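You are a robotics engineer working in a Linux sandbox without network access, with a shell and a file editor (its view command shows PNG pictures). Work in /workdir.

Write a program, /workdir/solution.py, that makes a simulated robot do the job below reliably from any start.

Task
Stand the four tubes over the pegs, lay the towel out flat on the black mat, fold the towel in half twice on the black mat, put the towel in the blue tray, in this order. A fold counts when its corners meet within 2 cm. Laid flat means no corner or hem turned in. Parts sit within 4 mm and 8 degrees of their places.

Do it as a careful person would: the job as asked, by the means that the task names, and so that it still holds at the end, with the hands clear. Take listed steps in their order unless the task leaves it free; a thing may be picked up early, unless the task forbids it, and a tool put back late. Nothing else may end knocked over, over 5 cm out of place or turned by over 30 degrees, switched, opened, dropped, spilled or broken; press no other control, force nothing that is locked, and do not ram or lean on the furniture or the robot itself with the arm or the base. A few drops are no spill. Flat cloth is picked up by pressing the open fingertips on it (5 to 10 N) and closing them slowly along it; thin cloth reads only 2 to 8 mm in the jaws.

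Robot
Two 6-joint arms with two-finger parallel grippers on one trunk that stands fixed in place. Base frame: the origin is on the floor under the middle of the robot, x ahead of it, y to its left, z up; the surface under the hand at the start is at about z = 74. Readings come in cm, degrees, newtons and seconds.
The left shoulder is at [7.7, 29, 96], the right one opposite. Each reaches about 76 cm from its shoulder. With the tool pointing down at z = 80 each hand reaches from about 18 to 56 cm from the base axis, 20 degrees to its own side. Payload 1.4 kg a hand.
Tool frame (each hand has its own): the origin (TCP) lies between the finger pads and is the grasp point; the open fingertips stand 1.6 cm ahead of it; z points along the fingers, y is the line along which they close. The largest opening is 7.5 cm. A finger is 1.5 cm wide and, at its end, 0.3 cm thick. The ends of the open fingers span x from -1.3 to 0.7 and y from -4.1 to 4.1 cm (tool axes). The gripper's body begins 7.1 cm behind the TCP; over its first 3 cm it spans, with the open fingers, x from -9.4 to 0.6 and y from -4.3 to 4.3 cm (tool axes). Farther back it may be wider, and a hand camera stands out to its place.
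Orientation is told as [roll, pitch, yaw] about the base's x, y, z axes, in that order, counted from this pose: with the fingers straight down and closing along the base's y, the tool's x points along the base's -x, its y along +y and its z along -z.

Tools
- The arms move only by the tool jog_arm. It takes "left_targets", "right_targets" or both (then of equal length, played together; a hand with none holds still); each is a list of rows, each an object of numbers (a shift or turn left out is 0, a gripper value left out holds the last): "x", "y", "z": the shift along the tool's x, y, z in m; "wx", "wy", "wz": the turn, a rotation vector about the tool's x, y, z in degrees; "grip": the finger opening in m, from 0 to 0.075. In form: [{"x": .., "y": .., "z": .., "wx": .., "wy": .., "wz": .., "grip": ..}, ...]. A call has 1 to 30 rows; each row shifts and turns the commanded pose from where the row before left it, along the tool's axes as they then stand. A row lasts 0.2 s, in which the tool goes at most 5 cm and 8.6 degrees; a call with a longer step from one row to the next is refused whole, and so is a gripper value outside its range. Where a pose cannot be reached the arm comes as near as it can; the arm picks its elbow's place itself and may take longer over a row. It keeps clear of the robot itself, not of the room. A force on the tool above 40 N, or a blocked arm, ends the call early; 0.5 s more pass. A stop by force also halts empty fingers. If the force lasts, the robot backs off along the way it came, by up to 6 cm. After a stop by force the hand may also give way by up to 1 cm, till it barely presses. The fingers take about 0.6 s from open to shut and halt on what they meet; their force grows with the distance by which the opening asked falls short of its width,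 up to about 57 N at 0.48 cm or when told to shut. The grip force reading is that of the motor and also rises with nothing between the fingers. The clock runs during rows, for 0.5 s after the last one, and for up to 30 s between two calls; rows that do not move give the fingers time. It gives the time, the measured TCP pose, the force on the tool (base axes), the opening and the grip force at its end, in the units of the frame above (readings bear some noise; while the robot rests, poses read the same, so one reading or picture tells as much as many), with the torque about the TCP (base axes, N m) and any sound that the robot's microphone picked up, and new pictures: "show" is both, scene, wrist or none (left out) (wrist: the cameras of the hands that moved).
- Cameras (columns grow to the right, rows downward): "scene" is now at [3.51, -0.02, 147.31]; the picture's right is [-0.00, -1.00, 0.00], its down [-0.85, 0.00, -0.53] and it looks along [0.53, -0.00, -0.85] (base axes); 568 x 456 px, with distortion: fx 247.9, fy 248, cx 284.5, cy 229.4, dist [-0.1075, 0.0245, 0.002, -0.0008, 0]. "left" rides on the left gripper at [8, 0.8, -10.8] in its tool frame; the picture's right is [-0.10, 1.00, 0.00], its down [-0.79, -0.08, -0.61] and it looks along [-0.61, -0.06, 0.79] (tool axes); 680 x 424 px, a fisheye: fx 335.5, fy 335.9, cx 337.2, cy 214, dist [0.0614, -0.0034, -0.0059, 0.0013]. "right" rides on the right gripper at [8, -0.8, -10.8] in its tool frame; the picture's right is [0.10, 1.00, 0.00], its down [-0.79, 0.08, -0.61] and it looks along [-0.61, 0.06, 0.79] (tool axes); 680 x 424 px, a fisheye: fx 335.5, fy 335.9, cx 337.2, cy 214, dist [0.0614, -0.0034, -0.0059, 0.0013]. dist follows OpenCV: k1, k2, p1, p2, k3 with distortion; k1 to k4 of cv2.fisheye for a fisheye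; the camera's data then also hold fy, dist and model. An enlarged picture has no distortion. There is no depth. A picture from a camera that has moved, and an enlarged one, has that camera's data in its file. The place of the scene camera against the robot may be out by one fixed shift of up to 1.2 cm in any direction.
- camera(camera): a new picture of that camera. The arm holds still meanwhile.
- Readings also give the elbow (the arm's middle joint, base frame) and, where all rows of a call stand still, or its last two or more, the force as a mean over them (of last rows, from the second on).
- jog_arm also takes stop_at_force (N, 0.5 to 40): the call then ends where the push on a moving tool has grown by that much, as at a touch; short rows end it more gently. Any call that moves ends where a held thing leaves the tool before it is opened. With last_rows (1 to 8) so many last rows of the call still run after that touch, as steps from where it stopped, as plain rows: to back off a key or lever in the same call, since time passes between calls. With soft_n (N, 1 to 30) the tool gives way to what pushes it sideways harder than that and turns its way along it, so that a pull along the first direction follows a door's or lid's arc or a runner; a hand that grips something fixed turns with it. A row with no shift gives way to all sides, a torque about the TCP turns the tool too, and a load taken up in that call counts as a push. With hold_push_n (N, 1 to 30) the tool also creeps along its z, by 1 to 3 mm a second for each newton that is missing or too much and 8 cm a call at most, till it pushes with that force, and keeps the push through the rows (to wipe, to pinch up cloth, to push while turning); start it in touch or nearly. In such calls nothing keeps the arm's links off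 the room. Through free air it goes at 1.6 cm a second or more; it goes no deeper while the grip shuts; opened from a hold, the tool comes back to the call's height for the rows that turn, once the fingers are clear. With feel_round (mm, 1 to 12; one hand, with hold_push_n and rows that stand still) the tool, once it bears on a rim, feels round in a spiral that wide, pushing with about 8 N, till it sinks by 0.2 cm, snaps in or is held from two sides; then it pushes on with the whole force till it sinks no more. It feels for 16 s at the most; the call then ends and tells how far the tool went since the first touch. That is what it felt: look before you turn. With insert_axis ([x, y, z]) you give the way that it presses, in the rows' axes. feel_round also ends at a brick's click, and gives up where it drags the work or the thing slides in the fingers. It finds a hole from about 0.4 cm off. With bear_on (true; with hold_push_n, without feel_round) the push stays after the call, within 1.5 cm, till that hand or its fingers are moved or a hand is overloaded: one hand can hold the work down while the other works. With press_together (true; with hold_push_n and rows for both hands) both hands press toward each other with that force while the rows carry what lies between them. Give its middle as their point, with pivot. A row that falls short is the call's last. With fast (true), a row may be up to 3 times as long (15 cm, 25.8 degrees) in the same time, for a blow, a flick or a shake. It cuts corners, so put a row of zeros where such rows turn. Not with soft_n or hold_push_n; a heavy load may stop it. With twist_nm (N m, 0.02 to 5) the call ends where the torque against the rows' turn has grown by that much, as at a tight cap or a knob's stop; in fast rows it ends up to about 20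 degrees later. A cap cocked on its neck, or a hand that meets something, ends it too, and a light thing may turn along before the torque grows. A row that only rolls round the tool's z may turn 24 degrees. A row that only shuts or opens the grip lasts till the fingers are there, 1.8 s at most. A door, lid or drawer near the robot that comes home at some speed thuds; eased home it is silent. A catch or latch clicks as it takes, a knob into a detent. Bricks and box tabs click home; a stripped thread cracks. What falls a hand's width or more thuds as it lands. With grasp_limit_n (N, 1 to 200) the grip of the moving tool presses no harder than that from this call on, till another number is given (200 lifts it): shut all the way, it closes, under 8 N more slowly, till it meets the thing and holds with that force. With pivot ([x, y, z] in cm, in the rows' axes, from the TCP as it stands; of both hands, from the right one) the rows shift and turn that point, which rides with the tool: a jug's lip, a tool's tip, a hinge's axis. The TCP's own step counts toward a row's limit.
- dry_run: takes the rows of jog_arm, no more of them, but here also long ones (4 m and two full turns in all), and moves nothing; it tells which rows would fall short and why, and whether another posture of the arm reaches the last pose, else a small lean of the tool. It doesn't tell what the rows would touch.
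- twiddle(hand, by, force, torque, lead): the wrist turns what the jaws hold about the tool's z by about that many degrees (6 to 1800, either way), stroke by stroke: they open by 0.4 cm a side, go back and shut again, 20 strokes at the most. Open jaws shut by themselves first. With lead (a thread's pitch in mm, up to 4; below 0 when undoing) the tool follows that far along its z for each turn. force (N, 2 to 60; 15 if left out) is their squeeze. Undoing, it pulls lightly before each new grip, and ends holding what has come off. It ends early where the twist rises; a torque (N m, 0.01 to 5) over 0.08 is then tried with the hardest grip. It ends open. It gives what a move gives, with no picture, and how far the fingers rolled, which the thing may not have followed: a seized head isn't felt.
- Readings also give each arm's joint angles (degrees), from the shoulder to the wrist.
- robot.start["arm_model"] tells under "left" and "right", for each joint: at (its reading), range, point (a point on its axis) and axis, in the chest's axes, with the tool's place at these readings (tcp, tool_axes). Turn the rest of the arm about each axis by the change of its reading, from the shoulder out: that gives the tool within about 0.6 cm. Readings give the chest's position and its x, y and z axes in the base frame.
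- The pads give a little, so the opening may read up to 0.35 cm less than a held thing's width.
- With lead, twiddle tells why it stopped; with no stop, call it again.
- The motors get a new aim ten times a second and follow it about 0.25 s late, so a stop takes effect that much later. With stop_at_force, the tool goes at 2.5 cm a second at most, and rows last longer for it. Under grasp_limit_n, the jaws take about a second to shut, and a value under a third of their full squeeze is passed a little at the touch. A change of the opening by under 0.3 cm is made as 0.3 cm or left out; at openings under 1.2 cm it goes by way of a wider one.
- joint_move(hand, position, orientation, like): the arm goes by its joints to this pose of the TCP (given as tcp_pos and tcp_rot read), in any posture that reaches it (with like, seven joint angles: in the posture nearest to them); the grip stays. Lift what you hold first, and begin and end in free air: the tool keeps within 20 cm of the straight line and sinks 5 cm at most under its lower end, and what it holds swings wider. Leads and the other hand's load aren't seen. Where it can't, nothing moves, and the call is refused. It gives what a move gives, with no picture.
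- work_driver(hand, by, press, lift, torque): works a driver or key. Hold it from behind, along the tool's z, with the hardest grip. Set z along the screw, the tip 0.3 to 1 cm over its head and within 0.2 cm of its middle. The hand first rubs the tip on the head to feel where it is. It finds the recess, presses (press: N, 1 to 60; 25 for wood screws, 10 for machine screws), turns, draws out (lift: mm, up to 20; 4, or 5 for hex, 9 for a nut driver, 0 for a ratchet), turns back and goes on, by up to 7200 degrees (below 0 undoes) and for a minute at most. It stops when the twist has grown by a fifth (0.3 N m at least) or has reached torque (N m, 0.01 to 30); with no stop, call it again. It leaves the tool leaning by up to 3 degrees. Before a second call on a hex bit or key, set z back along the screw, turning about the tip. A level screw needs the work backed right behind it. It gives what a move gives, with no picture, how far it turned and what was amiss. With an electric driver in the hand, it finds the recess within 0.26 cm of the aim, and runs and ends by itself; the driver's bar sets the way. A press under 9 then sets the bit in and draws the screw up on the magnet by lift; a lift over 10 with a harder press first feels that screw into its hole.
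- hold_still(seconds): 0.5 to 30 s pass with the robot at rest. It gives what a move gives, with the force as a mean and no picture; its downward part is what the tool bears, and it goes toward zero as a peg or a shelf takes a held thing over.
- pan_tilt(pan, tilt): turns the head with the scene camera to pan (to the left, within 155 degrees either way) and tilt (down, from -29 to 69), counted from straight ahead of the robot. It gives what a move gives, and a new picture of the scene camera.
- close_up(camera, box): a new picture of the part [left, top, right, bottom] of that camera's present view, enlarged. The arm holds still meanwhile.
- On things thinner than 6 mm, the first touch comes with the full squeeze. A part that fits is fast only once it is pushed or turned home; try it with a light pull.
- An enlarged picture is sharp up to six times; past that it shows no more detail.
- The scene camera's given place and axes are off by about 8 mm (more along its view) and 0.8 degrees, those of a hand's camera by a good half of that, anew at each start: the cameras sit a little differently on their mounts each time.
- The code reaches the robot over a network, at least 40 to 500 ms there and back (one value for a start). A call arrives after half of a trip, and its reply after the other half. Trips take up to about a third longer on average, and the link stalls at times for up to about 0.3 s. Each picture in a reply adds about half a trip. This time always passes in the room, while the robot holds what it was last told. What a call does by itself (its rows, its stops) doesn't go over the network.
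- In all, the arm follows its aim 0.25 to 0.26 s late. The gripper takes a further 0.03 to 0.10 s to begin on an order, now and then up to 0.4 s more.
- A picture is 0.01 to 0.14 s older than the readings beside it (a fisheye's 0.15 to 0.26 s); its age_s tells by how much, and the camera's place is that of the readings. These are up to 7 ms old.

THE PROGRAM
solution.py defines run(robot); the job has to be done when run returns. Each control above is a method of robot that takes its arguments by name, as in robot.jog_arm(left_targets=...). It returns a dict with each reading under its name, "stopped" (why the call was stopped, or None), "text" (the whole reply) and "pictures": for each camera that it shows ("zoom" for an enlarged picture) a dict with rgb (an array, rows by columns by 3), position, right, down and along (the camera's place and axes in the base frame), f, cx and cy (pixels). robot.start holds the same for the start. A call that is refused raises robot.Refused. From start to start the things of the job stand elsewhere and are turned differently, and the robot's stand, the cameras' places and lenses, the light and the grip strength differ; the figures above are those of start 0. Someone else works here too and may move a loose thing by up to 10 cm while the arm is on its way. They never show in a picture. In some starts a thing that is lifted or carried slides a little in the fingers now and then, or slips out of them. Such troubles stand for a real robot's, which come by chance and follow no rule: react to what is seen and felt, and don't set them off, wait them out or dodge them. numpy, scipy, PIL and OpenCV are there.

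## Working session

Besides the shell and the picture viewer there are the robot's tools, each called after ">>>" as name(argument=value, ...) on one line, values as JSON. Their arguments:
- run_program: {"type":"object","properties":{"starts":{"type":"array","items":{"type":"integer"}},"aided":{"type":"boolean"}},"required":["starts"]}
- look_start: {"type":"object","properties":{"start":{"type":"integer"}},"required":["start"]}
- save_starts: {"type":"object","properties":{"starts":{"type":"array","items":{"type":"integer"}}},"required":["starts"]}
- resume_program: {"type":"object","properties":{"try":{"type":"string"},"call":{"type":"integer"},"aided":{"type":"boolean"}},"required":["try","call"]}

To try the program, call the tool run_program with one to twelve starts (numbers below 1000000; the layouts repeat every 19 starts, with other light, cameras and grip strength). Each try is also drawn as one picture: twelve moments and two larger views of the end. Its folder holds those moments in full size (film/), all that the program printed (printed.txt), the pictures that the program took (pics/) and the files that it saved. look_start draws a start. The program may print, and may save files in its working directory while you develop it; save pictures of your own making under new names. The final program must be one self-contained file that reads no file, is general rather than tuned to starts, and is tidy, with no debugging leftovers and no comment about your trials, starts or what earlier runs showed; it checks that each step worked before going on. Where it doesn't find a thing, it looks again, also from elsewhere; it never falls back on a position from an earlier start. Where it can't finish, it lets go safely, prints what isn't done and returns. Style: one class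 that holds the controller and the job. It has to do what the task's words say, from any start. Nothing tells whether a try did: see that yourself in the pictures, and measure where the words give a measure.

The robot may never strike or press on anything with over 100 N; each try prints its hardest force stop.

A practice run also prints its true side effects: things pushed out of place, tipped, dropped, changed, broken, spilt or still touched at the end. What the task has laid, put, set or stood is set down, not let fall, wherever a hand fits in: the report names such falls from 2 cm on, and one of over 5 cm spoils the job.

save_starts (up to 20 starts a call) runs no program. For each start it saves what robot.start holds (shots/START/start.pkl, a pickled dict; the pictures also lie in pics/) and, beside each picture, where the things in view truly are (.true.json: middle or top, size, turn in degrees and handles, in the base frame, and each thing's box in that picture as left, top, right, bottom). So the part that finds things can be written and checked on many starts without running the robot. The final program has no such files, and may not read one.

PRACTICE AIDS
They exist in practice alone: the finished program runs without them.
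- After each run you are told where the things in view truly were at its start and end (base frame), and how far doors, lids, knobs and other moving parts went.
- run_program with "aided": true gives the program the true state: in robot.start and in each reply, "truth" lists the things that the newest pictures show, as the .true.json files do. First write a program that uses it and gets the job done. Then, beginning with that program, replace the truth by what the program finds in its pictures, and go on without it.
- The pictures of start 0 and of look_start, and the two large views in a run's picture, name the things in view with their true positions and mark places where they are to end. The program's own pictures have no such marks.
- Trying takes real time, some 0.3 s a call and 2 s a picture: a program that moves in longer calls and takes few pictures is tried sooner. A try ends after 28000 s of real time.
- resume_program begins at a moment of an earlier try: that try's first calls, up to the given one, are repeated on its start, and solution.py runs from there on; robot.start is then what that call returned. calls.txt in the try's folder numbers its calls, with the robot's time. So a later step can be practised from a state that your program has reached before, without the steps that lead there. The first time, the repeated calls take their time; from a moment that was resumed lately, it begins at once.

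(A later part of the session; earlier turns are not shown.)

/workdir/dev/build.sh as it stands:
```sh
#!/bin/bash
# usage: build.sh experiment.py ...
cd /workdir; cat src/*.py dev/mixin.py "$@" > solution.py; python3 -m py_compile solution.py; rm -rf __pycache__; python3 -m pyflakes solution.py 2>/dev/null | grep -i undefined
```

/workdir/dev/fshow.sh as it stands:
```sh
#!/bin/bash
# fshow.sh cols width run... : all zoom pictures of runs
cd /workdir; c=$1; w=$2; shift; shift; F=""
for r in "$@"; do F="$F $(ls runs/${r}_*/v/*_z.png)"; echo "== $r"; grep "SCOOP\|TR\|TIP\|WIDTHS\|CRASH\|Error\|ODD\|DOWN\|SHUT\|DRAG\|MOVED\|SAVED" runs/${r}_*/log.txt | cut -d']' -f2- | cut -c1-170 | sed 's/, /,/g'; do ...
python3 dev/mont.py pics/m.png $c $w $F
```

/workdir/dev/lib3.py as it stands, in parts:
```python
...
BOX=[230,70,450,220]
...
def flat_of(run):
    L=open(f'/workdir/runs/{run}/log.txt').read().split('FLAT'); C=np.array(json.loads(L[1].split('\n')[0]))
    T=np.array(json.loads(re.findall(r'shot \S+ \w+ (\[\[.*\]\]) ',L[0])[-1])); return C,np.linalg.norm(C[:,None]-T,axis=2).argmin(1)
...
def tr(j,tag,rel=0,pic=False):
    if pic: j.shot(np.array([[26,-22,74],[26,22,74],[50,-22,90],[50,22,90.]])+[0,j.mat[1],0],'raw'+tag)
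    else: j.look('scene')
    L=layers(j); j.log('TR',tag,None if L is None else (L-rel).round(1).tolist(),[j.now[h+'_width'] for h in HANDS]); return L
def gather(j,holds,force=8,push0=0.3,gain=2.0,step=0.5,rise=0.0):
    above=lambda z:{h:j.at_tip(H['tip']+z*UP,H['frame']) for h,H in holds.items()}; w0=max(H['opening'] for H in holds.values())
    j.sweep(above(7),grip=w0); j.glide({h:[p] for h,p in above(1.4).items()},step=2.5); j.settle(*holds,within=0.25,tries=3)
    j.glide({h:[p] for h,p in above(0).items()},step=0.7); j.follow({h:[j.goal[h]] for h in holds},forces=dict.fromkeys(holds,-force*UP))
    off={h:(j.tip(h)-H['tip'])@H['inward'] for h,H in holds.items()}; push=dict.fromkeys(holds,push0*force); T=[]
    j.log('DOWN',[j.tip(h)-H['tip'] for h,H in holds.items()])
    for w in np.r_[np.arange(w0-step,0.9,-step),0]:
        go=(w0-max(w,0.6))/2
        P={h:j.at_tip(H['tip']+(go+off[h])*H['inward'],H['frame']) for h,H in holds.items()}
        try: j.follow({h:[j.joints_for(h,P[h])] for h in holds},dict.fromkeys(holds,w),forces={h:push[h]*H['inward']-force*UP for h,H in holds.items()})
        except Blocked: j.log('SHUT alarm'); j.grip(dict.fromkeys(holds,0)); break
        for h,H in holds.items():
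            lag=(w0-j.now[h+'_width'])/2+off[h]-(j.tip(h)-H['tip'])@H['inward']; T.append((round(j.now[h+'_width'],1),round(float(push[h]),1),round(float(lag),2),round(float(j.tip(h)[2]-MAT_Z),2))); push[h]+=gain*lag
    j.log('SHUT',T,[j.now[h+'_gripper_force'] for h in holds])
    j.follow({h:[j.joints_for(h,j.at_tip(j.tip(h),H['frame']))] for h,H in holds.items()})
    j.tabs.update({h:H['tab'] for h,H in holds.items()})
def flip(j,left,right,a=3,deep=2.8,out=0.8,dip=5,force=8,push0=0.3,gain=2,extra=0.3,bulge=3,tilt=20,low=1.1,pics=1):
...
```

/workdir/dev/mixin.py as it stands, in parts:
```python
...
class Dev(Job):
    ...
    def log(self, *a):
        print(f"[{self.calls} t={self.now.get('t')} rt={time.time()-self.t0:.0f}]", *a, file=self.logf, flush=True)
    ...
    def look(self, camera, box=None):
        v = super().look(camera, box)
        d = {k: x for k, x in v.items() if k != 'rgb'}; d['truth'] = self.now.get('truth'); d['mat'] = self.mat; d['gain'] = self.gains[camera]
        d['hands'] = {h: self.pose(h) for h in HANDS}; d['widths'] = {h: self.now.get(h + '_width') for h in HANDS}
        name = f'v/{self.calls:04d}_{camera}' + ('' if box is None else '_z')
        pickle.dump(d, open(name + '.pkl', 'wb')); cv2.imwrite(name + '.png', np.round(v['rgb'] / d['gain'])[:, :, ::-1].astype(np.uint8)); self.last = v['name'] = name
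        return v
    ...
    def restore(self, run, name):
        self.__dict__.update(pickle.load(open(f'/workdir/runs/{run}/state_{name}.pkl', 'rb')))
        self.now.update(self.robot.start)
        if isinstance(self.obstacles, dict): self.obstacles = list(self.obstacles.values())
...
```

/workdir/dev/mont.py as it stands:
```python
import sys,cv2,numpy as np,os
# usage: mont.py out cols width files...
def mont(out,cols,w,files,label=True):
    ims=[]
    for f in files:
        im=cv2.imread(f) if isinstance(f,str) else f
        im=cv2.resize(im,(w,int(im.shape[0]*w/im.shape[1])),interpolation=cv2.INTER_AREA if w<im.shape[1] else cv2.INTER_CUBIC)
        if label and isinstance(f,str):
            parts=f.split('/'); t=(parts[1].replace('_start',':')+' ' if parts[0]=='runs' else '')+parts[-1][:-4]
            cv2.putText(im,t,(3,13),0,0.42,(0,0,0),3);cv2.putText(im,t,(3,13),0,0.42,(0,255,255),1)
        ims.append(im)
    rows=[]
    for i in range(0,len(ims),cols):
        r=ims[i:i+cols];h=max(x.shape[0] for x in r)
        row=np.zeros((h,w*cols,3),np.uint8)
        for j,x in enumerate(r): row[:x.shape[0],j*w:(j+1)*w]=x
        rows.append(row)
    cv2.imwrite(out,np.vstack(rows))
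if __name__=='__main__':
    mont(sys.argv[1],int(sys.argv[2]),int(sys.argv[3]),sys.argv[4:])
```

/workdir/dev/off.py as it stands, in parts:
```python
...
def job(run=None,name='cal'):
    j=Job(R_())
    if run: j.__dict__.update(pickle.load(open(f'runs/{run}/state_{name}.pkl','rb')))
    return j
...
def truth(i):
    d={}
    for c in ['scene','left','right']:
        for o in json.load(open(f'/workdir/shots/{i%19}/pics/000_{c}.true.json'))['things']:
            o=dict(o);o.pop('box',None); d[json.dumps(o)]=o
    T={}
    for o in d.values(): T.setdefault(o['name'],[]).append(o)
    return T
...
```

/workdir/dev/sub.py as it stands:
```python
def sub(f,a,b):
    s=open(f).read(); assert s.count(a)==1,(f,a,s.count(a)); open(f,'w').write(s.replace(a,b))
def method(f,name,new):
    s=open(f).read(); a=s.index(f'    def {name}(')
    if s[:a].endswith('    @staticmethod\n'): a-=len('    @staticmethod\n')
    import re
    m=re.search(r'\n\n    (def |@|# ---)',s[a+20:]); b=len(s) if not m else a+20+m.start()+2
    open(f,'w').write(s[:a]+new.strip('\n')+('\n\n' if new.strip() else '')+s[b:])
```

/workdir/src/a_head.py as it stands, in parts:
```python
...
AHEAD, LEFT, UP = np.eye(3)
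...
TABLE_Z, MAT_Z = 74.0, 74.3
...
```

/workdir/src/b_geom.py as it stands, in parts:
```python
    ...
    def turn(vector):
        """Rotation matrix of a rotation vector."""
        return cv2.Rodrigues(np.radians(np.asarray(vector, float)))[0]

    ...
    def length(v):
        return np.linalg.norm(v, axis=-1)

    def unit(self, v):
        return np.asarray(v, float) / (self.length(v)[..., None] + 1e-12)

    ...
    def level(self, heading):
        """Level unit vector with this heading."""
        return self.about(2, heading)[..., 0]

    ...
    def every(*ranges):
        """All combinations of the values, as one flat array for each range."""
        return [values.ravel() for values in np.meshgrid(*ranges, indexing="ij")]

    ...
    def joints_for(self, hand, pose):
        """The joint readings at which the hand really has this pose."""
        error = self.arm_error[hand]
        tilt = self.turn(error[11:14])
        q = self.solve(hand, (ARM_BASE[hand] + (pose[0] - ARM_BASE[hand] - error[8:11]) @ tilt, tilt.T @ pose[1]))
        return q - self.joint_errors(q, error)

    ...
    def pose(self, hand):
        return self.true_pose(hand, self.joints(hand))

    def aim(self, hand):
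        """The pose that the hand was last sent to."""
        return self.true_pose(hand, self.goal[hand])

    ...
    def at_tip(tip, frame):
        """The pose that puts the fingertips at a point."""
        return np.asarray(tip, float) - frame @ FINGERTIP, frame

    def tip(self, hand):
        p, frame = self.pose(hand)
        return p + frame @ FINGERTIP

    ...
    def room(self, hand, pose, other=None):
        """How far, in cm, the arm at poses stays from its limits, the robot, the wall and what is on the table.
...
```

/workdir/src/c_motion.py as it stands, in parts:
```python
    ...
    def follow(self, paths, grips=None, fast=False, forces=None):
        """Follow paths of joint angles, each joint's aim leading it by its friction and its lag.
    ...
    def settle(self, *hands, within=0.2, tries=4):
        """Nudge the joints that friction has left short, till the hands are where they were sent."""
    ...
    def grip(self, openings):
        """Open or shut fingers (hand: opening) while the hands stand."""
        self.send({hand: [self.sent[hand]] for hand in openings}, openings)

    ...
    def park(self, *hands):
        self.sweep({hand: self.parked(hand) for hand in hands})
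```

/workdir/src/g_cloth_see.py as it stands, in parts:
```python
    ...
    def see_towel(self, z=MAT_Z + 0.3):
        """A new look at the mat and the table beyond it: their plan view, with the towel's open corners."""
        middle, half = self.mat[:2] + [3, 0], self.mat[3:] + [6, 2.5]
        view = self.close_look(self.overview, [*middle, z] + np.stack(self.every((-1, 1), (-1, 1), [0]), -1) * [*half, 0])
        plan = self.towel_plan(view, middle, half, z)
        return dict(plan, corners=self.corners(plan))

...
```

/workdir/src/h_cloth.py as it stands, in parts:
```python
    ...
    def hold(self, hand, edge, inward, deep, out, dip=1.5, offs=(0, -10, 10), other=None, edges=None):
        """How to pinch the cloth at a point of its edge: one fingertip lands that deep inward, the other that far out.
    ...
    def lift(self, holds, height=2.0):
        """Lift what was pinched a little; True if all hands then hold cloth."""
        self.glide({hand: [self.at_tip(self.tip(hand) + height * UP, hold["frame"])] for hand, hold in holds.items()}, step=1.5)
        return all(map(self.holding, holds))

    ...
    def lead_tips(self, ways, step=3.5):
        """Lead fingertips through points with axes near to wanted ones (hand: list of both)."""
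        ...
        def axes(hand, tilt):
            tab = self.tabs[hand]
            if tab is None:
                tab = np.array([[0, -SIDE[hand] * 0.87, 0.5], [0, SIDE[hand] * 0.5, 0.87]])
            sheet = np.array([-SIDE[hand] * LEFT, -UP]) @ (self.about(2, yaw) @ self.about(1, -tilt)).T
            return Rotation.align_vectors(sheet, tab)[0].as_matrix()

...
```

>>> resume_program(try="065_start45", call=227, aided=true)

```text
start 45: the program ran to its end; ended at 442 s after 30 calls; force stops 0; side effects: none; picture: runs/110_start45/film.png
truly, at the start (base frame, cm): peg drainer middle [55.0, -24.6, 76.5], turned -86.0 degrees; rinsed tube middle [61.5, -34.4, 77.3], turned -159.0 degrees; rinsed tube middle [44.9, -22.8, 77.3], turned 165.0 degrees; rinsed tube middle [37.8, -25.8, 77.3], turned -52.0 degrees; rinsed tube middle [35.7, -33.3, 77.3], turned -124.0 degrees; towel middle [55.4, 40.7, 75.9], its own corners [[50.9, 46.1, 77.2], [50.3, 31.8, 74.5], [63.6, 32.1, 74.5], [62.6, 49.1, 74.8]], 30% lying open; black mat top [43.0, 3.5, 74.3], turned -90.0 degrees; tray top [33.5, 39.2, 74.4], turned -93.0 degrees; blue tray middle [33.5, 39.2, 75.1], turned -93.0 degrees; low tub middle [55.8, 40.6, 76.0], turned -88.0 degrees
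truly, at the end (base frame, cm): peg drainer middle [55.0, -24.6, 76.5], turned -86.0 degrees; rinsed tube middle [61.5, -34.4, 77.3], turned -159.0 degrees; rinsed tube middle [44.9, -22.8, 77.3], turned 165.0 degrees; rinsed tube middle [37.8, -25.8, 77.3], turned -52.0 degrees; rinsed tube middle [35.7, -33.3, 77.3], turned -124.0 degrees; towel middle [34.9, -6.4, 75.0], its own corners [[30.2, -14.3, 74.9], [31.2, -14.2, 75.8], [29.5, -17.1, 74.7], [28.7, -12.4, 75.6]], 28% lying open; black mat top [43.0, 3.5, 74.3], turned -90.0 degrees; tray top [33.5, 39.2, 74.4], turned -93.0 degrees; blue tray middle [33.5, 39.2, 75.1], turned -93.0 degrees; low tub middle [55.8, 40.6, 76.0], turned -88.0 degrees
```

```bash
cd /workdir; sed -i 's/cut -c1-170/cut -c1-260/' dev/fshow.sh; bash dev/fshow.sh 4 420 110
```

```text
== 110
 TR start [[29.4,-15.1,74.9],[28.8,-13.9,76.1],[28.2,19.0,75.9],[28.5,18.6,74.9]] [1.5,1.52]
 DOWN [array([-0.26, 0.39,-0.26])]
 ODD jog_arm {'stopped': 'stopped in row 2 (left hand): the held thing left the tool; the commanded pose is now the measured one','stopped in row 2 (left hand)': 'the held thing left the tool; the commanded pose is now the measured one'}
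 SHUT alarm
 SHUT [(3.1,2.4,0.33,-0.16),(2.6,3.1,0.42,-0.15)] [12.1]
 TIP [ 3.26 -1.46  0.  ]
 TR shut [[0.0,0.2,0.6],[-1.1,2.0,1.6],[0.1,-1.0,3.6],[0.6,-0.1,1.2]] [0.28,1.52]
 TR lift [[-2.6,-31.6,-2.3],[-3.6,-29.8,-1.3],[-3.3,-0.4,2.8],[-3.0,1.0,0.7]] [0.28,1.52]
 TR end [[0.0,0.3,0.8],[-1.4,2.2,1.4],[-0.5,1.3,3.1],[1.2,2.1,2.0]] [0.28,1.52]
 TR wiped [[0.0,0.2,0.6],[-1.5,2.1,1.3],[-0.7,-2.6,0.4],[1.0,0.3,1.5]] [1.48,1.52]
```

View /workdir/pics/m.png

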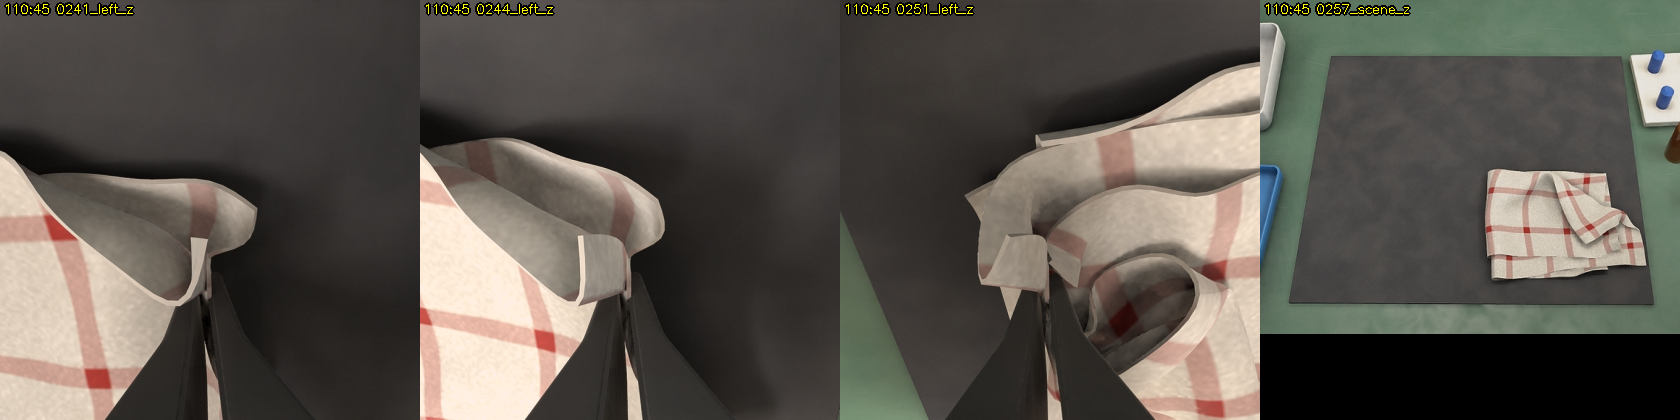

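```bash
cd /workdir; python3 - <<'E'
import sys; sys.path.insert(0,'dev')
from sub import sub
sub('dev/lib3.py',"except Blocked: j.log('SHUT alarm'); j.grip(dict.fromkeys(holds,0)); break","except Blocked: T.append('alarm'); j.follow({h:[j.joints_for(h,P[h])] for h in holds},dict.fromkeys(holds,w),forces={h:push[h]*H['inward']-force*UP for h,H in holds.items()})")
E
cat > dev/e46.py <<'E'
def main(j):
    run='065_start45'; j.restore(run,'fold1'); C,j.order=flat_of(run); A=tr(j,'start'); B=A.copy(); B[:,2]=MAT_Z
    flip(j,B[3],B[0],**[dict(a=6.6,bulge=0,push0=0.55,gain=3),dict(a=6.6,bulge=0,deep=3.5,dip=3,force=5,push0=0.55,gain=3)][j.run_no-111])
E
sed -i 's/"SCOOP\\|TR\\|TIP\\|WIDTHS\\|CRASH\\|Error\\|ODD\\|/"SCOOP\\|TR\\|TIP\\|WIDTHS\\|CRASH\\|Error\\|/' dev/fshow.sh
bash dev/build.sh dev/lib3.py dev/e46.py
```

```text
(no output)
```

>>> resume_program(try="065_start45", call=227, aided=true)

```text
start 45: the program ran to its end; ended at 443 s after 34 calls; force stops 0; side effects: none; picture: runs/111_start45/film.png
truly, at the start (base frame, cm): peg drainer middle [55.0, -24.6, 76.5], turned -86.0 degrees; rinsed tube middle [61.5, -34.4, 77.3], turned -159.0 degrees; rinsed tube middle [44.9, -22.8, 77.3], turned 165.0 degrees; rinsed tube middle [37.8, -25.8, 77.3], turned -52.0 degrees; rinsed tube middle [35.7, -33.3, 77.3], turned -124.0 degrees; towel middle [55.4, 40.7, 75.9], its own corners [[50.9, 46.1, 77.2], [50.3, 31.8, 74.5], [63.6, 32.1, 74.5], [62.6, 49.1, 74.8]], 30% lying open; black mat top [43.0, 3.5, 74.3], turned -90.0 degrees; tray top [33.5, 39.2, 74.4], turned -93.0 degrees; blue tray middle [33.5, 39.2, 75.1], turned -93.0 degrees; low tub middle [55.8, 40.6, 76.0], turned -88.0 degrees
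truly, at the end (base frame, cm): peg drainer middle [55.0, -24.6, 76.5], turned -86.0 degrees; rinsed tube middle [61.5, -34.4, 77.3], turned -159.0 degrees; rinsed tube middle [44.9, -22.8, 77.3], turned 165.0 degrees; rinsed tube middle [37.8, -25.8, 77.3], turned -52.0 degrees; rinsed tube middle [35.7, -33.3, 77.3], turned -124.0 degrees; towel middle [35.6, -6.2, 74.9], its own corners [[30.1, -14.1, 74.9], [34.7, -9.5, 77.7], [30.9, -16.2, 74.7], [29.6, -12.8, 76.0]], 28% lying open; black mat top [43.0, 3.5, 74.3], turned -90.0 degrees; tray top [33.5, 39.2, 74.4], turned -93.0 degrees; blue tray middle [33.5, 39.2, 75.1], turned -93.0 degrees; low tub middle [55.8, 40.6, 76.0], turned -88.0 degrees
```

>>> resume_program(try="065_start45", call=227, aided=true)

```text
start 45: the program ran to its end; ended at 439 s after 32 calls; force stops 0; side effects: none; picture: runs/112_start45/film.png
truly, at the start (base frame, cm): peg drainer middle [55.0, -24.6, 76.5], turned -86.0 degrees; rinsed tube middle [61.5, -34.4, 77.3], turned -159.0 degrees; rinsed tube middle [44.9, -22.8, 77.3], turned 165.0 degrees; rinsed tube middle [37.8, -25.8, 77.3], turned -52.0 degrees; rinsed tube middle [35.7, -33.3, 77.3], turned -124.0 degrees; towel middle [55.4, 40.7, 75.9], its own corners [[50.9, 46.1, 77.2], [50.3, 31.8, 74.5], [63.6, 32.1, 74.5], [62.6, 49.1, 74.8]], 30% lying open; black mat top [43.0, 3.5, 74.3], turned -90.0 degrees; tray top [33.5, 39.2, 74.4], turned -93.0 degrees; blue tray middle [33.5, 39.2, 75.1], turned -93.0 degrees; low tub middle [55.8, 40.6, 76.0], turned -88.0 degrees
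truly, at the end (base frame, cm): peg drainer middle [55.0, -24.6, 76.5], turned -86.0 degrees; rinsed tube middle [61.5, -34.4, 77.3], turned -159.0 degrees; rinsed tube middle [44.9, -22.8, 77.3], turned 165.0 degrees; rinsed tube middle [37.8, -25.8, 77.3], turned -52.0 degrees; rinsed tube middle [35.7, -33.3, 77.3], turned -124.0 degrees; towel middle [35.4, -6.1, 74.9], its own corners [[30.2, -14.5, 75.0], [30.0, -13.2, 75.7], [30.3, -15.3, 75.4], [29.4, -13.2, 75.8]], 27% lying open; black mat top [43.0, 3.5, 74.3], turned -90.0 degrees; tray top [33.5, 39.2, 74.4], turned -93.0 degrees; blue tray middle [33.5, 39.2, 75.1], turned -93.0 degrees; low tub middle [55.8, 40.6, 76.0], turned -88.0 degrees
```

```bash
cd /workdir; bash dev/fshow.sh 4 420 111 112
```

```text
== 111
 TR start [[29.4,-15.1,74.9],[28.8,-13.9,76.1],[28.2,19.0,75.9],[28.5,18.6,74.9]] [1.5,1.52]
 DOWN [array([-0.45, 0.14,-0.25])]
 SHUT [(3.1,4.4,0.24,-0.15),'alarm',(2.4,5.1,-0.34,-0.1),(2.0,4.1,-0.38,-0.12),(1.5,3.0,-0.1,-0.13),'alarm',(1.1,2.7,-0.17,-0.04),(0.3,2.2,0.07,-0.05)] [59.6]
 TIP [ 6.73 -2.21  0.  ]
 TR shut [[0.0,0.3,0.6],[-0.6,1.6,1.7],[1.7,0.7,2.1],[2.1,-0.0,1.2]] [0.3,1.52]
 TR lift [[-6.2,-31.3,-1.4],[-6.7,-30.0,-0.3],[-5.5,2.7,1.4],[-4.8,2.0,0.7]] [0.3,1.52]
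 TR end [[-0.1,0.4,0.6],[-0.4,1.8,1.9],[1.3,2.5,4.8],[4.4,5.6,2.8]] [0.3,1.52]
 TR wiped [[-0.1,0.4,0.6],[-0.6,1.7,1.7],[0.7,-1.7,0.4],[4.5,5.0,3.4]] [1.5,1.52]
== 112
 TR start [[29.4,-15.1,74.9],[28.8,-13.9,76.1],[28.2,19.0,75.9],[28.5,18.6,74.9]] [1.5,1.52]
 DOWN [array([-0.23, 0.18,-0.26])]
 SHUT [(3.8,2.8,0.21,-0.21),(3.3,3.4,-0.05,-0.15),(2.6,3.2,-0.03,-0.16),(2.2,3.1,0.03,-0.13),(1.6,3.2,-0.25,-0.13),(1.2,2.5,-0.17,-0.1),(0.4,2.0,0.07,-0.06)] [11.3]
 TIP [ 6.36 -2.81  0.  ]
 TR shut [[0.0,0.0,0.6],[-0.6,1.3,1.7],[1.3,0.7,1.9],[1.8,-0.3,1.1]] [0.36,1.52]
 TR lift [[-5.3,-31.1,-1.1],[-5.9,-29.7,-0.1],[-5.4,3.0,1.6],[-4.8,2.3,-0.4]] [0.34,1.52]
 TR end [[0.1,-0.0,0.7],[-0.5,1.5,1.8],[2.2,6.2,4.3],[3.7,6.3,3.3]] [0.34,1.52]
 TR wiped [[0.0,0.0,0.7],[-0.8,1.3,1.5],[0.1,-0.8,1.1],[-0.2,1.3,1.4]] [1.54,1.52]
```

View /workdir/pics/m.png

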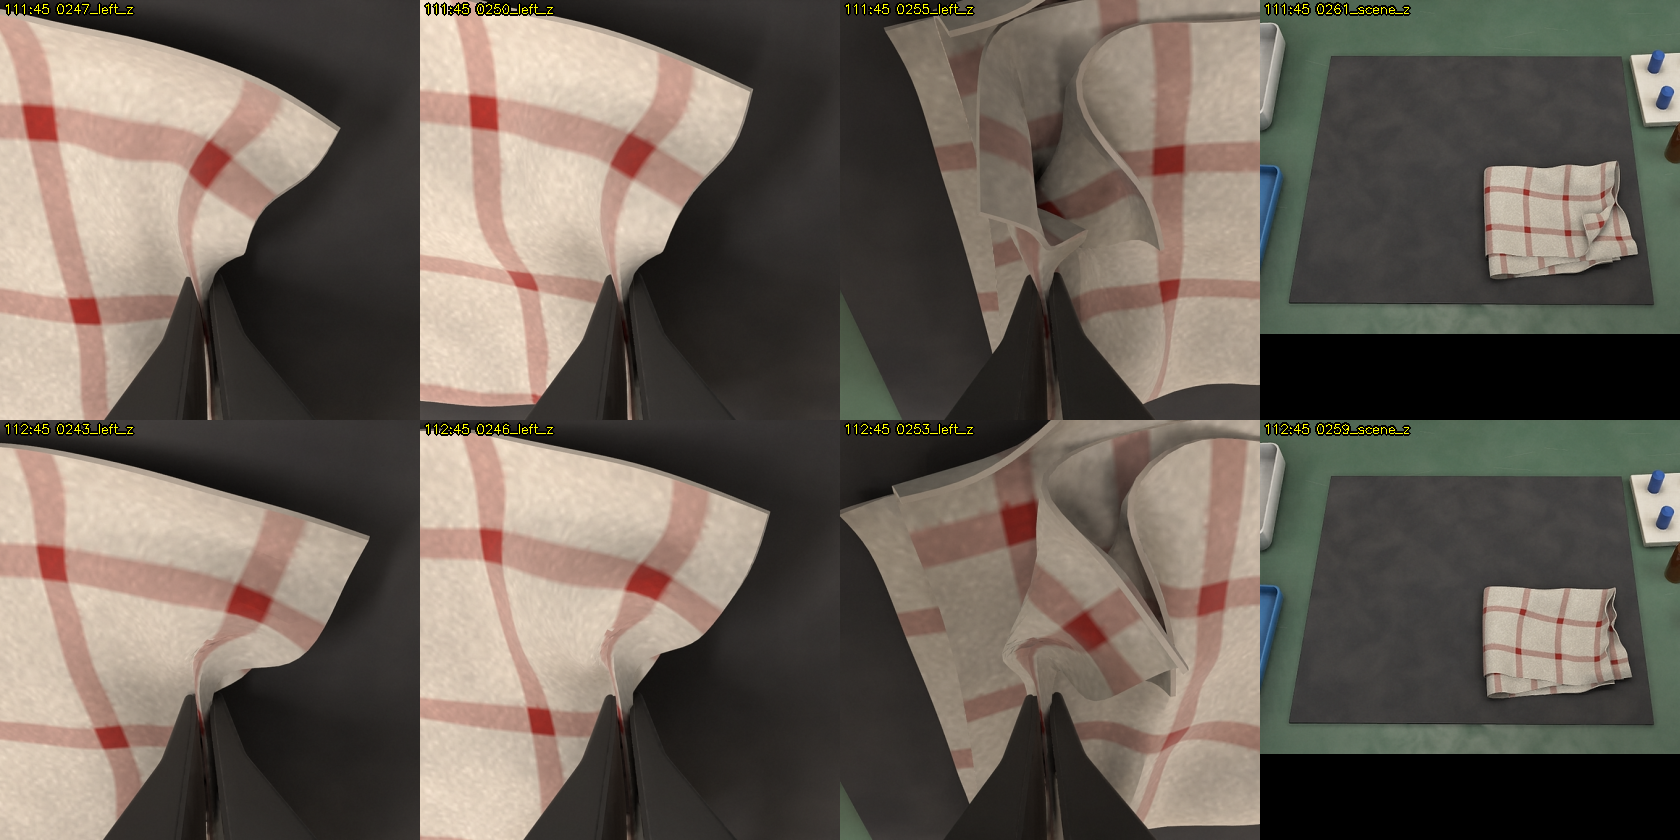

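```bash
cd /workdir; cat src/f_tubes.py | sed -n 1,200p | grep -n "obstacles" ; grep -n obstacles src/e_tubes_see.py; cat > dev/t42.py <<'E'
exec(open('/workdir/dev/off.py').read())
j=job()
for i in range(19):
    T=truth(i); m=T['black mat'][0]['top']; d=T['peg drainer'][0]; t=T['blue tray'][0]; u=T['low tub'][0]
    j.mat=np.r_[m[:2],0,17.8,20.8]; j.wall=m[1]+50; c=np.array(d['centre']); ax=j.level(d['yaw'])
    j.obstacles=[(*(c+s*ax)[:2],1.5,82) for s in (-9,-3,3,9)]
    home=j.home(); row=[]
    for h,y in (('right',-14),('left',14)):
      for tilt in (30,40,50,60):
        flip,lean=j.every((90,-90),range(-30,41,10)); sg=np.sign(y)
        F=j.turn(tilt*np.cross(UP,sg*LEFT))@j.axes(90*sg+flip,lean)
        r=j.room(h,j.at_tip(home+[6.4,y,1.3],F)); r0=j.room(h,j.at_tip(home+[6.4,-y*1.1,0],j.axes(90*sg+flip,lean))); k=np.argmin(np.abs(lean)*.3+40*np.maximum(1.5-np.minimum(r,r0),0)); row.append(f'{r[k]:4.1f}/{r0[k]:3.1f}:{lean[k]:3d}')
    print(i,m[:2],'dr',c[:2],round(d['yaw']),d.get('size'),'tray',t['centre'][:2],round(t['yaw']),*row)
E
python3 dev/t42.py
```

```text
68:        top = max(obstacle[3] for obstacle in self.obstacles) + 3.5
97:        spots, free, tubes, self.obstacles = self.find_pegs(view), [], [], []
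103:            self.obstacles.append((*foot[:2], TUBE[0, 1], foot[2] + TUBE[-1, 0]))
110:                self.obstacles.append((*foot[:2], PEG[0, 1], BASE_Z + PEG[-1, 0]))
113:        covered = len(self.obstacles) - len(free)
0 [48.0, -1.5] dr [ 66.3 -32.8] 90 [11.5, 11.5, 5.0] tray [38.8, 33.5] -94  4.0/4.1: 30  3.2/4.1: 30  2.4/4.1: 30  1.5/4.1: 30  4.0/4.5: 30  3.2/4.5: 30  2.4/4.5: 30  1.5/4.5: 30
1 [43.0, -6.5] dr [ 68.2 -32.3] -11 [11.5, 11.5, 5.0] tray [34.4, 28.4] -92  6.8/4.2: 10  5.3/4.2: 10  3.7/4.2: 10  2.1/4.2: 10  1.8/1.7: 40  1.3/1.7: 40  0.8/1.7: 40 -0.5/1.7: 40Traceback (most recent call last):
  File "/workdir/dev/t42.py", line 4, in <module>
    T=truth(i); m=T['black mat'][0]['top']; d=T['peg drainer'][0]; t=T['blue tray'][0]; u=T['low tub'][0]
                                                                                          ~^^^^^^^^^^^
KeyError: 'low tub'
```

```bash
cd /workdir; sed -i "s/; u=T\['low tub'\]\[0\]//; s/j.obstacles=\[.*/j.obstacles=[(*(c+j.about(2,d['yaw'])@[a,b,0])[:2],1.5,82) for a in (-3,3) for b in (-3,3)]/; s/,d.get('size')//" dev/t42.py; python3 dev/t42.py
```

```text
0 [48.0, -1.5] dr [ 66.3 -32.8] 90 tray [38.8, 33.5] -94  4.0/4.1: 30  3.2/4.1: 30  2.4/4.1: 30  1.5/4.1: 30  4.0/4.5: 30  3.2/4.5: 30  2.4/4.5: 30  1.5/4.5: 30
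1 [43.0, -6.5] dr [ 68.2 -32.3] -11 tray [34.4, 28.4] -92  6.8/4.2: 10  5.3/4.2: 10  3.7/4.2: 10  2.1/4.2: 10  1.8/1.7: 40  1.3/1.7: 40  0.8/1.7: 40 -0.5/1.7: 40
2 [48.0, -1.5] dr [ 73.7 -27.7] 117 tray [38.2, 33.1] -96  4.0/4.1: 30  3.2/4.1: 30  2.4/4.1: 30  1.5/4.1: 30  4.0/4.5: 30  3.2/4.5: 30  2.4/4.5: 30  1.5/4.5: 30
3 [43.0, -1.5] dr [ 62.3 -29.4] 109 tray [35.1, 34.4] -94  4.0/4.0: 30  3.2/4.0: 30  2.4/4.0: 30  1.5/4.0: 30  5.3/2.0: 20  4.9/2.0: 20  3.4/2.0: 20  1.9/2.0: 20
4 [48.0, -1.5] dr [ 63.6 -32.5] -160 tray [38.7, 33.2] -87  4.0/4.1: 30  3.2/4.1: 30  2.4/4.1: 30  1.5/4.1: 30  4.0/4.5: 30  3.2/4.5: 30  2.4/4.5: 30  1.5/4.5: 30
5 [38.0, -1.5] dr [ 61.4 -31. ] 39 tray [30.3, 32.6] -93  1.8/1.7: 20  1.7/1.7: 20  1.7/1.7: 20  1.9/1.7: 20  1.8/1.7: 20  1.7/1.7: 20  1.7/1.7: 20  1.9/1.7: 20
6 [48.0, -1.5] dr [ 62.3 -33.4] 22 tray [40.2, 32.9] -90  4.0/4.1: 30  3.2/4.1: 30  2.4/4.1: 30  1.5/4.1: 30  4.0/4.5: 30  3.2/4.5: 30  2.4/4.5: 30  1.5/4.5: 30
7 [43.0, 3.5] dr [ 55.  -24.6] -86 tray [33.5, 39.2] -93  4.0/2.7: 30  3.2/2.7: 30  2.4/2.7: 30  1.5/2.7: 30  5.3/5.3: 20  4.9/5.3: 20  3.4/5.3: 20  1.9/5.3: 20
8 [38.0, -1.5] dr [ 56.8 -33.1] -3 tray [28.6, 34.4] -86  1.8/1.7: 20  1.7/1.7: 20  1.7/1.7: 20  1.9/1.7: 20  1.8/1.7: 20  1.7/1.7: 20  1.7/1.7: 20  1.9/1.7: 20
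9 [43.0, 3.5] dr [ 50. -26.] -90 tray [34.5, 38.0] -90  3.7/2.7: 30  3.2/2.7: 30  2.4/2.7: 30  1.5/2.7: 30  5.3/4.6: 20  4.9/4.6: 20  3.4/4.6: 20  1.9/4.6: 20
10 [43.0, 3.5] dr [ 51.8 -27. ] 104 tray [32.0, 38.0] -90  4.0/2.7: 30  3.2/2.7: 30  2.4/2.7: 30  1.5/2.7: 30  5.3/5.3: 20  4.9/5.3: 20  3.4/5.3: 20  1.9/5.3: 20
11 [38.0, -1.5] dr [ 44.4 -34.3] -172 tray [28.0, 34.3] -87  1.8/1.7: 20  1.7/1.7: 20  1.7/1.7: 20  1.5/1.7: 20  1.8/1.7: 20  1.7/1.7: 20  1.7/1.7: 20  1.9/1.7: 20
12 [43.0, -6.5] dr [ 65.3 -37.4] -105 tray [32.9, 27.4] -91  6.8/4.2: 10  5.3/4.2: 10  3.7/4.2: 10  2.1/4.2: 10  1.8/1.7: 40  1.3/1.7: 40  0.8/1.7: 40 -0.5/1.7: 40
13 [43.0, 3.5] dr [ 50.7 -27.8] 46 tray [33.0, 37.4] -91  4.0/2.7: 30  3.2/2.7: 30  2.4/2.7: 30  1.5/2.7: 30  5.3/5.3: 20  4.9/5.3: 20  3.4/5.3: 20  1.9/5.3: 20
14 [43.0, 3.5] dr [ 57.1 -28.5] 89 tray [33.8, 39.3] -96  4.0/2.7: 30  3.2/2.7: 30  2.4/2.7: 30  1.5/2.7: 30  5.3/5.3: 20  4.9/5.3: 20  3.4/5.3: 20  1.9/5.3: 20
15 [48.0, -1.5] dr [ 69.  -32.3] -27 tray [36.6, 32.6] -90  4.0/4.1: 30  3.2/4.1: 30  2.4/4.1: 30  1.5/4.1: 30  4.0/4.5: 30  3.2/4.5: 30  2.4/4.5: 30  1.5/4.5: 30
16 [38.0, 3.5] dr [ 50.9 -25.7] 89 tray [28.0, 38.1] -83  0.4/0.4: 30  0.5/0.4: 30  0.7/0.4: 30  1.0/0.4: 30  3.8/3.8: 10  3.5/3.8: 10  3.4/3.8: 10  2.1/3.8: 10
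17 [48.0, -1.5] dr [ 56.6 -33.3] -2 tray [40.6, 34.6] -92  4.0/4.1: 30  3.2/4.1: 30  2.4/4.1: 30  1.5/4.1: 30  4.0/4.5: 30  3.2/4.5: 30  2.4/4.5: 30  1.5/4.5: 30
18 [38.0, 3.5] dr [ 53.9 -27.7] 34 tray [29.7, 39.5] -89  0.4/0.4: 30  0.5/0.4: 30  0.7/0.4: 30  1.0/0.4: 30  3.8/3.8: 10  3.5/3.8: 10  3.4/3.8: 10  2.1/3.8: 10
```

```bash
cd /workdir; cat >> dev/lib3.py <<'E'
ARCH=((0.1,0.15,-0.1),(0.3,0.34,0.1),(0.5,0.39,0.45),(0.73,0.27,0.9),(0.91,0.11,1),(1,0,1))
def flip(j,left,right,a=6.6,deep=3.5,out=0.8,dip=3,force=5,push0=0.55,gain=3,extra=0.3,tilt=55,low=1.4,pics=1,h='right',shape=ARCH,slide=((2,0.3),(4,0.4),(5,3)),w=1.5):
    along=j.unit(right-left); H=j.hold(h,left+a*np.cross(UP,along),along,deep,out,dip,offs=[0]); holds={h:H}; j.log('SCOOP',H['frame'][:,2],H['frame'][:,0],H['room'])
    gather(j,holds,force,push0,gain); start=np.r_[j.tip(h)[:2],MAT_Z]; j.log('TIP',start-left); tr(j,'shut',np.array([right,right,left,left]))
    j.lift(holds,2)
    if pics: j.look(h,BOX)
    end=right+(start-left)-(2*(start-left)@along+extra)*along; way=end-start
    Q=[(start+s*way+max(z*j.length(way),low)*UP,j.turn(t*tilt*np.cross(UP,along))@H['frame']) for s,z,t in shape]
    if pics: j.lead_tips({h:Q[:3]},2); j.look(h,BOX); j.lead_tips({h:Q[3:]},2)
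    else: j.lead_tips({h:Q},2)
    j.settle(h); tr(j,'end',right); j.log('TIP',j.tip(h)-right,j.pose(h)[1][:,2])
    if pics: j.look(h,BOX)
    j.grip({h:w}); j.tabs.pop(h); F=j.aim(h)[1]
    j.lead_tips({h:[(Q[-1][0]+s*along+z*UP,F) for s,z in slide]},1.2); j.lead_tips({h:[(Q[-1][0]+3*along+12*UP,F)]}); j.park(h); tr(j,'free',right); j.see_towel(tag='fold2')
E
cat > dev/e46.py <<'E'
def main(j):
    run='065_start45'; j.restore(run,'fold1'); C,j.order=flat_of(run); A=tr(j,'start'); B=A.copy(); B[:,2]=MAT_Z
    flip(j,B[3],B[0],**[dict(),dict(deep=2.8,a=5,tilt=50)][j.run_no-113])
E
bash dev/build.sh dev/lib3.py dev/e46.py
```

```text
(no output)
```

>>> resume_program(try="065_start45", call=227, aided=true)

```text
start 45: the program ran to its end; ended at 405 s after 4 calls; force stops 0; side effects: none; picture: runs/113_start45/film.png
truly, at the start (base frame, cm): peg drainer middle [55.0, -24.6, 76.5], turned -86.0 degrees; rinsed tube middle [61.5, -34.4, 77.3], turned -159.0 degrees; rinsed tube middle [44.9, -22.8, 77.3], turned 165.0 degrees; rinsed tube middle [37.8, -25.8, 77.3], turned -52.0 degrees; rinsed tube middle [35.7, -33.3, 77.3], turned -124.0 degrees; towel middle [55.4, 40.7, 75.9], its own corners [[50.9, 46.1, 77.2], [50.3, 31.8, 74.5], [63.6, 32.1, 74.5], [62.6, 49.1, 74.8]], 30% lying open; black mat top [43.0, 3.5, 74.3], turned -90.0 degrees; tray top [33.5, 39.2, 74.4], turned -93.0 degrees; blue tray middle [33.5, 39.2, 75.1], turned -93.0 degrees; low tub middle [55.8, 40.6, 76.0], turned -88.0 degrees
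truly, at the end (base frame, cm): peg drainer middle [55.0, -24.6, 76.5], turned -86.0 degrees; rinsed tube middle [61.5, -34.4, 77.3], turned -159.0 degrees; rinsed tube middle [44.9, -22.8, 77.3], turned 165.0 degrees; rinsed tube middle [37.8, -25.8, 77.3], turned -52.0 degrees; rinsed tube middle [35.7, -33.3, 77.3], turned -124.0 degrees; towel middle [35.1, 2.9, 74.6], its own corners [[30.2, -14.5, 74.9], [29.2, 19.2, 74.9], [28.9, 19.6, 75.9], [29.6, -13.3, 76.1]], 54% lying open; black mat top [43.0, 3.5, 74.3], turned -90.0 degrees; tray top [33.5, 39.2, 74.4], turned -93.0 degrees; blue tray middle [33.5, 39.2, 75.1], turned -93.0 degrees; low tub middle [55.8, 40.6, 76.0], turned -88.0 degrees
CRASH Blocked('a pose was out of reach')
```

>>> resume_program(try="065_start45", call=227, aided=true)

```text
start 45: the program ran to its end; ended at 406 s after 4 calls; force stops 0; side effects: none; picture: runs/114_start45/film.png
truly, at the start (base frame, cm): peg drainer middle [55.0, -24.6, 76.5], turned -86.0 degrees; rinsed tube middle [61.5, -34.4, 77.3], turned -159.0 degrees; rinsed tube middle [44.9, -22.8, 77.3], turned 165.0 degrees; rinsed tube middle [37.8, -25.8, 77.3], turned -52.0 degrees; rinsed tube middle [35.7, -33.3, 77.3], turned -124.0 degrees; towel middle [55.4, 40.7, 75.9], its own corners [[50.9, 46.1, 77.2], [50.3, 31.8, 74.5], [63.6, 32.1, 74.5], [62.6, 49.1, 74.8]], 30% lying open; black mat top [43.0, 3.5, 74.3], turned -90.0 degrees; tray top [33.5, 39.2, 74.4], turned -93.0 degrees; blue tray middle [33.5, 39.2, 75.1], turned -93.0 degrees; low tub middle [55.8, 40.6, 76.0], turned -88.0 degrees
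truly, at the end (base frame, cm): peg drainer middle [55.0, -24.6, 76.5], turned -86.0 degrees; rinsed tube middle [61.5, -34.4, 77.3], turned -159.0 degrees; rinsed tube middle [44.9, -22.8, 77.3], turned 165.0 degrees; rinsed tube middle [37.8, -25.8, 77.3], turned -52.0 degrees; rinsed tube middle [35.7, -33.3, 77.3], turned -124.0 degrees; towel middle [35.1, 2.9, 74.6], its own corners [[30.2, -14.5, 74.9], [29.2, 19.2, 74.9], [28.9, 19.6, 75.9], [29.6, -13.3, 76.1]], 54% lying open; black mat top [43.0, 3.5, 74.3], turned -90.0 degrees; tray top [33.5, 39.2, 74.4], turned -93.0 degrees; blue tray middle [33.5, 39.2, 75.1], turned -93.0 degrees; low tub middle [55.8, 40.6, 76.0], turned -88.0 degrees
CRASH Blocked('a pose was out of reach')
```

```bash
cd /workdir; bash dev/fshow.sh 4 420 113 114
```

```text
== 113
 TR start [[29.4,-15.1,74.9],[28.8,-13.9,76.1],[28.2,19.0,75.9],[28.5,18.6,74.9]] [1.5,1.52]
 SCOOP [ 0.34 -0.04 -0.94] [0.94 0.04 0.34] 1.3673565474575138
 CRASH Traceback (most recent call last):
,MAT_Z]; j.log('TIP',start-left); tr(j,'shut',np.array([right,right,left,left]))
== 114
 TR start [[29.4,-15.1,74.9],[28.8,-13.9,76.1],[28.2,19.0,75.9],[28.5,18.6,74.9]] [1.5,1.52]
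 SCOOP [ 0.34 -0.04 -0.94] [0.94 0.04 0.34] 0.17956861976264715
 CRASH Traceback (most recent call last):
,MAT_Z]; j.log('TIP',start-left); tr(j,'shut',np.array([right,right,left,left]))ls: cannot access 'runs/113_*/v/*_z.png': No such file or directory
ls: cannot access 'runs/114_*/v/*_z.png': No such file or directory
Traceback (most recent call last):
  File "/workdir/dev/mont.py", line 20, in <module>
    mont(sys.argv[1],int(sys.argv[2]),int(sys.argv[3]),sys.argv[4:])
    ~~~~^^^^^^^^^^^^^^^^^^^^^^^^^^^^^^^^^^^^^^^^^^^^^^^^^^^^^^^^^^^^
  File "/workdir/dev/mont.py", line 18, in mont
    cv2.imwrite(out,np.vstack(rows))
                    ~~~~~~~~~^^^^^^
ValueError: need at least one array to concatenate
```

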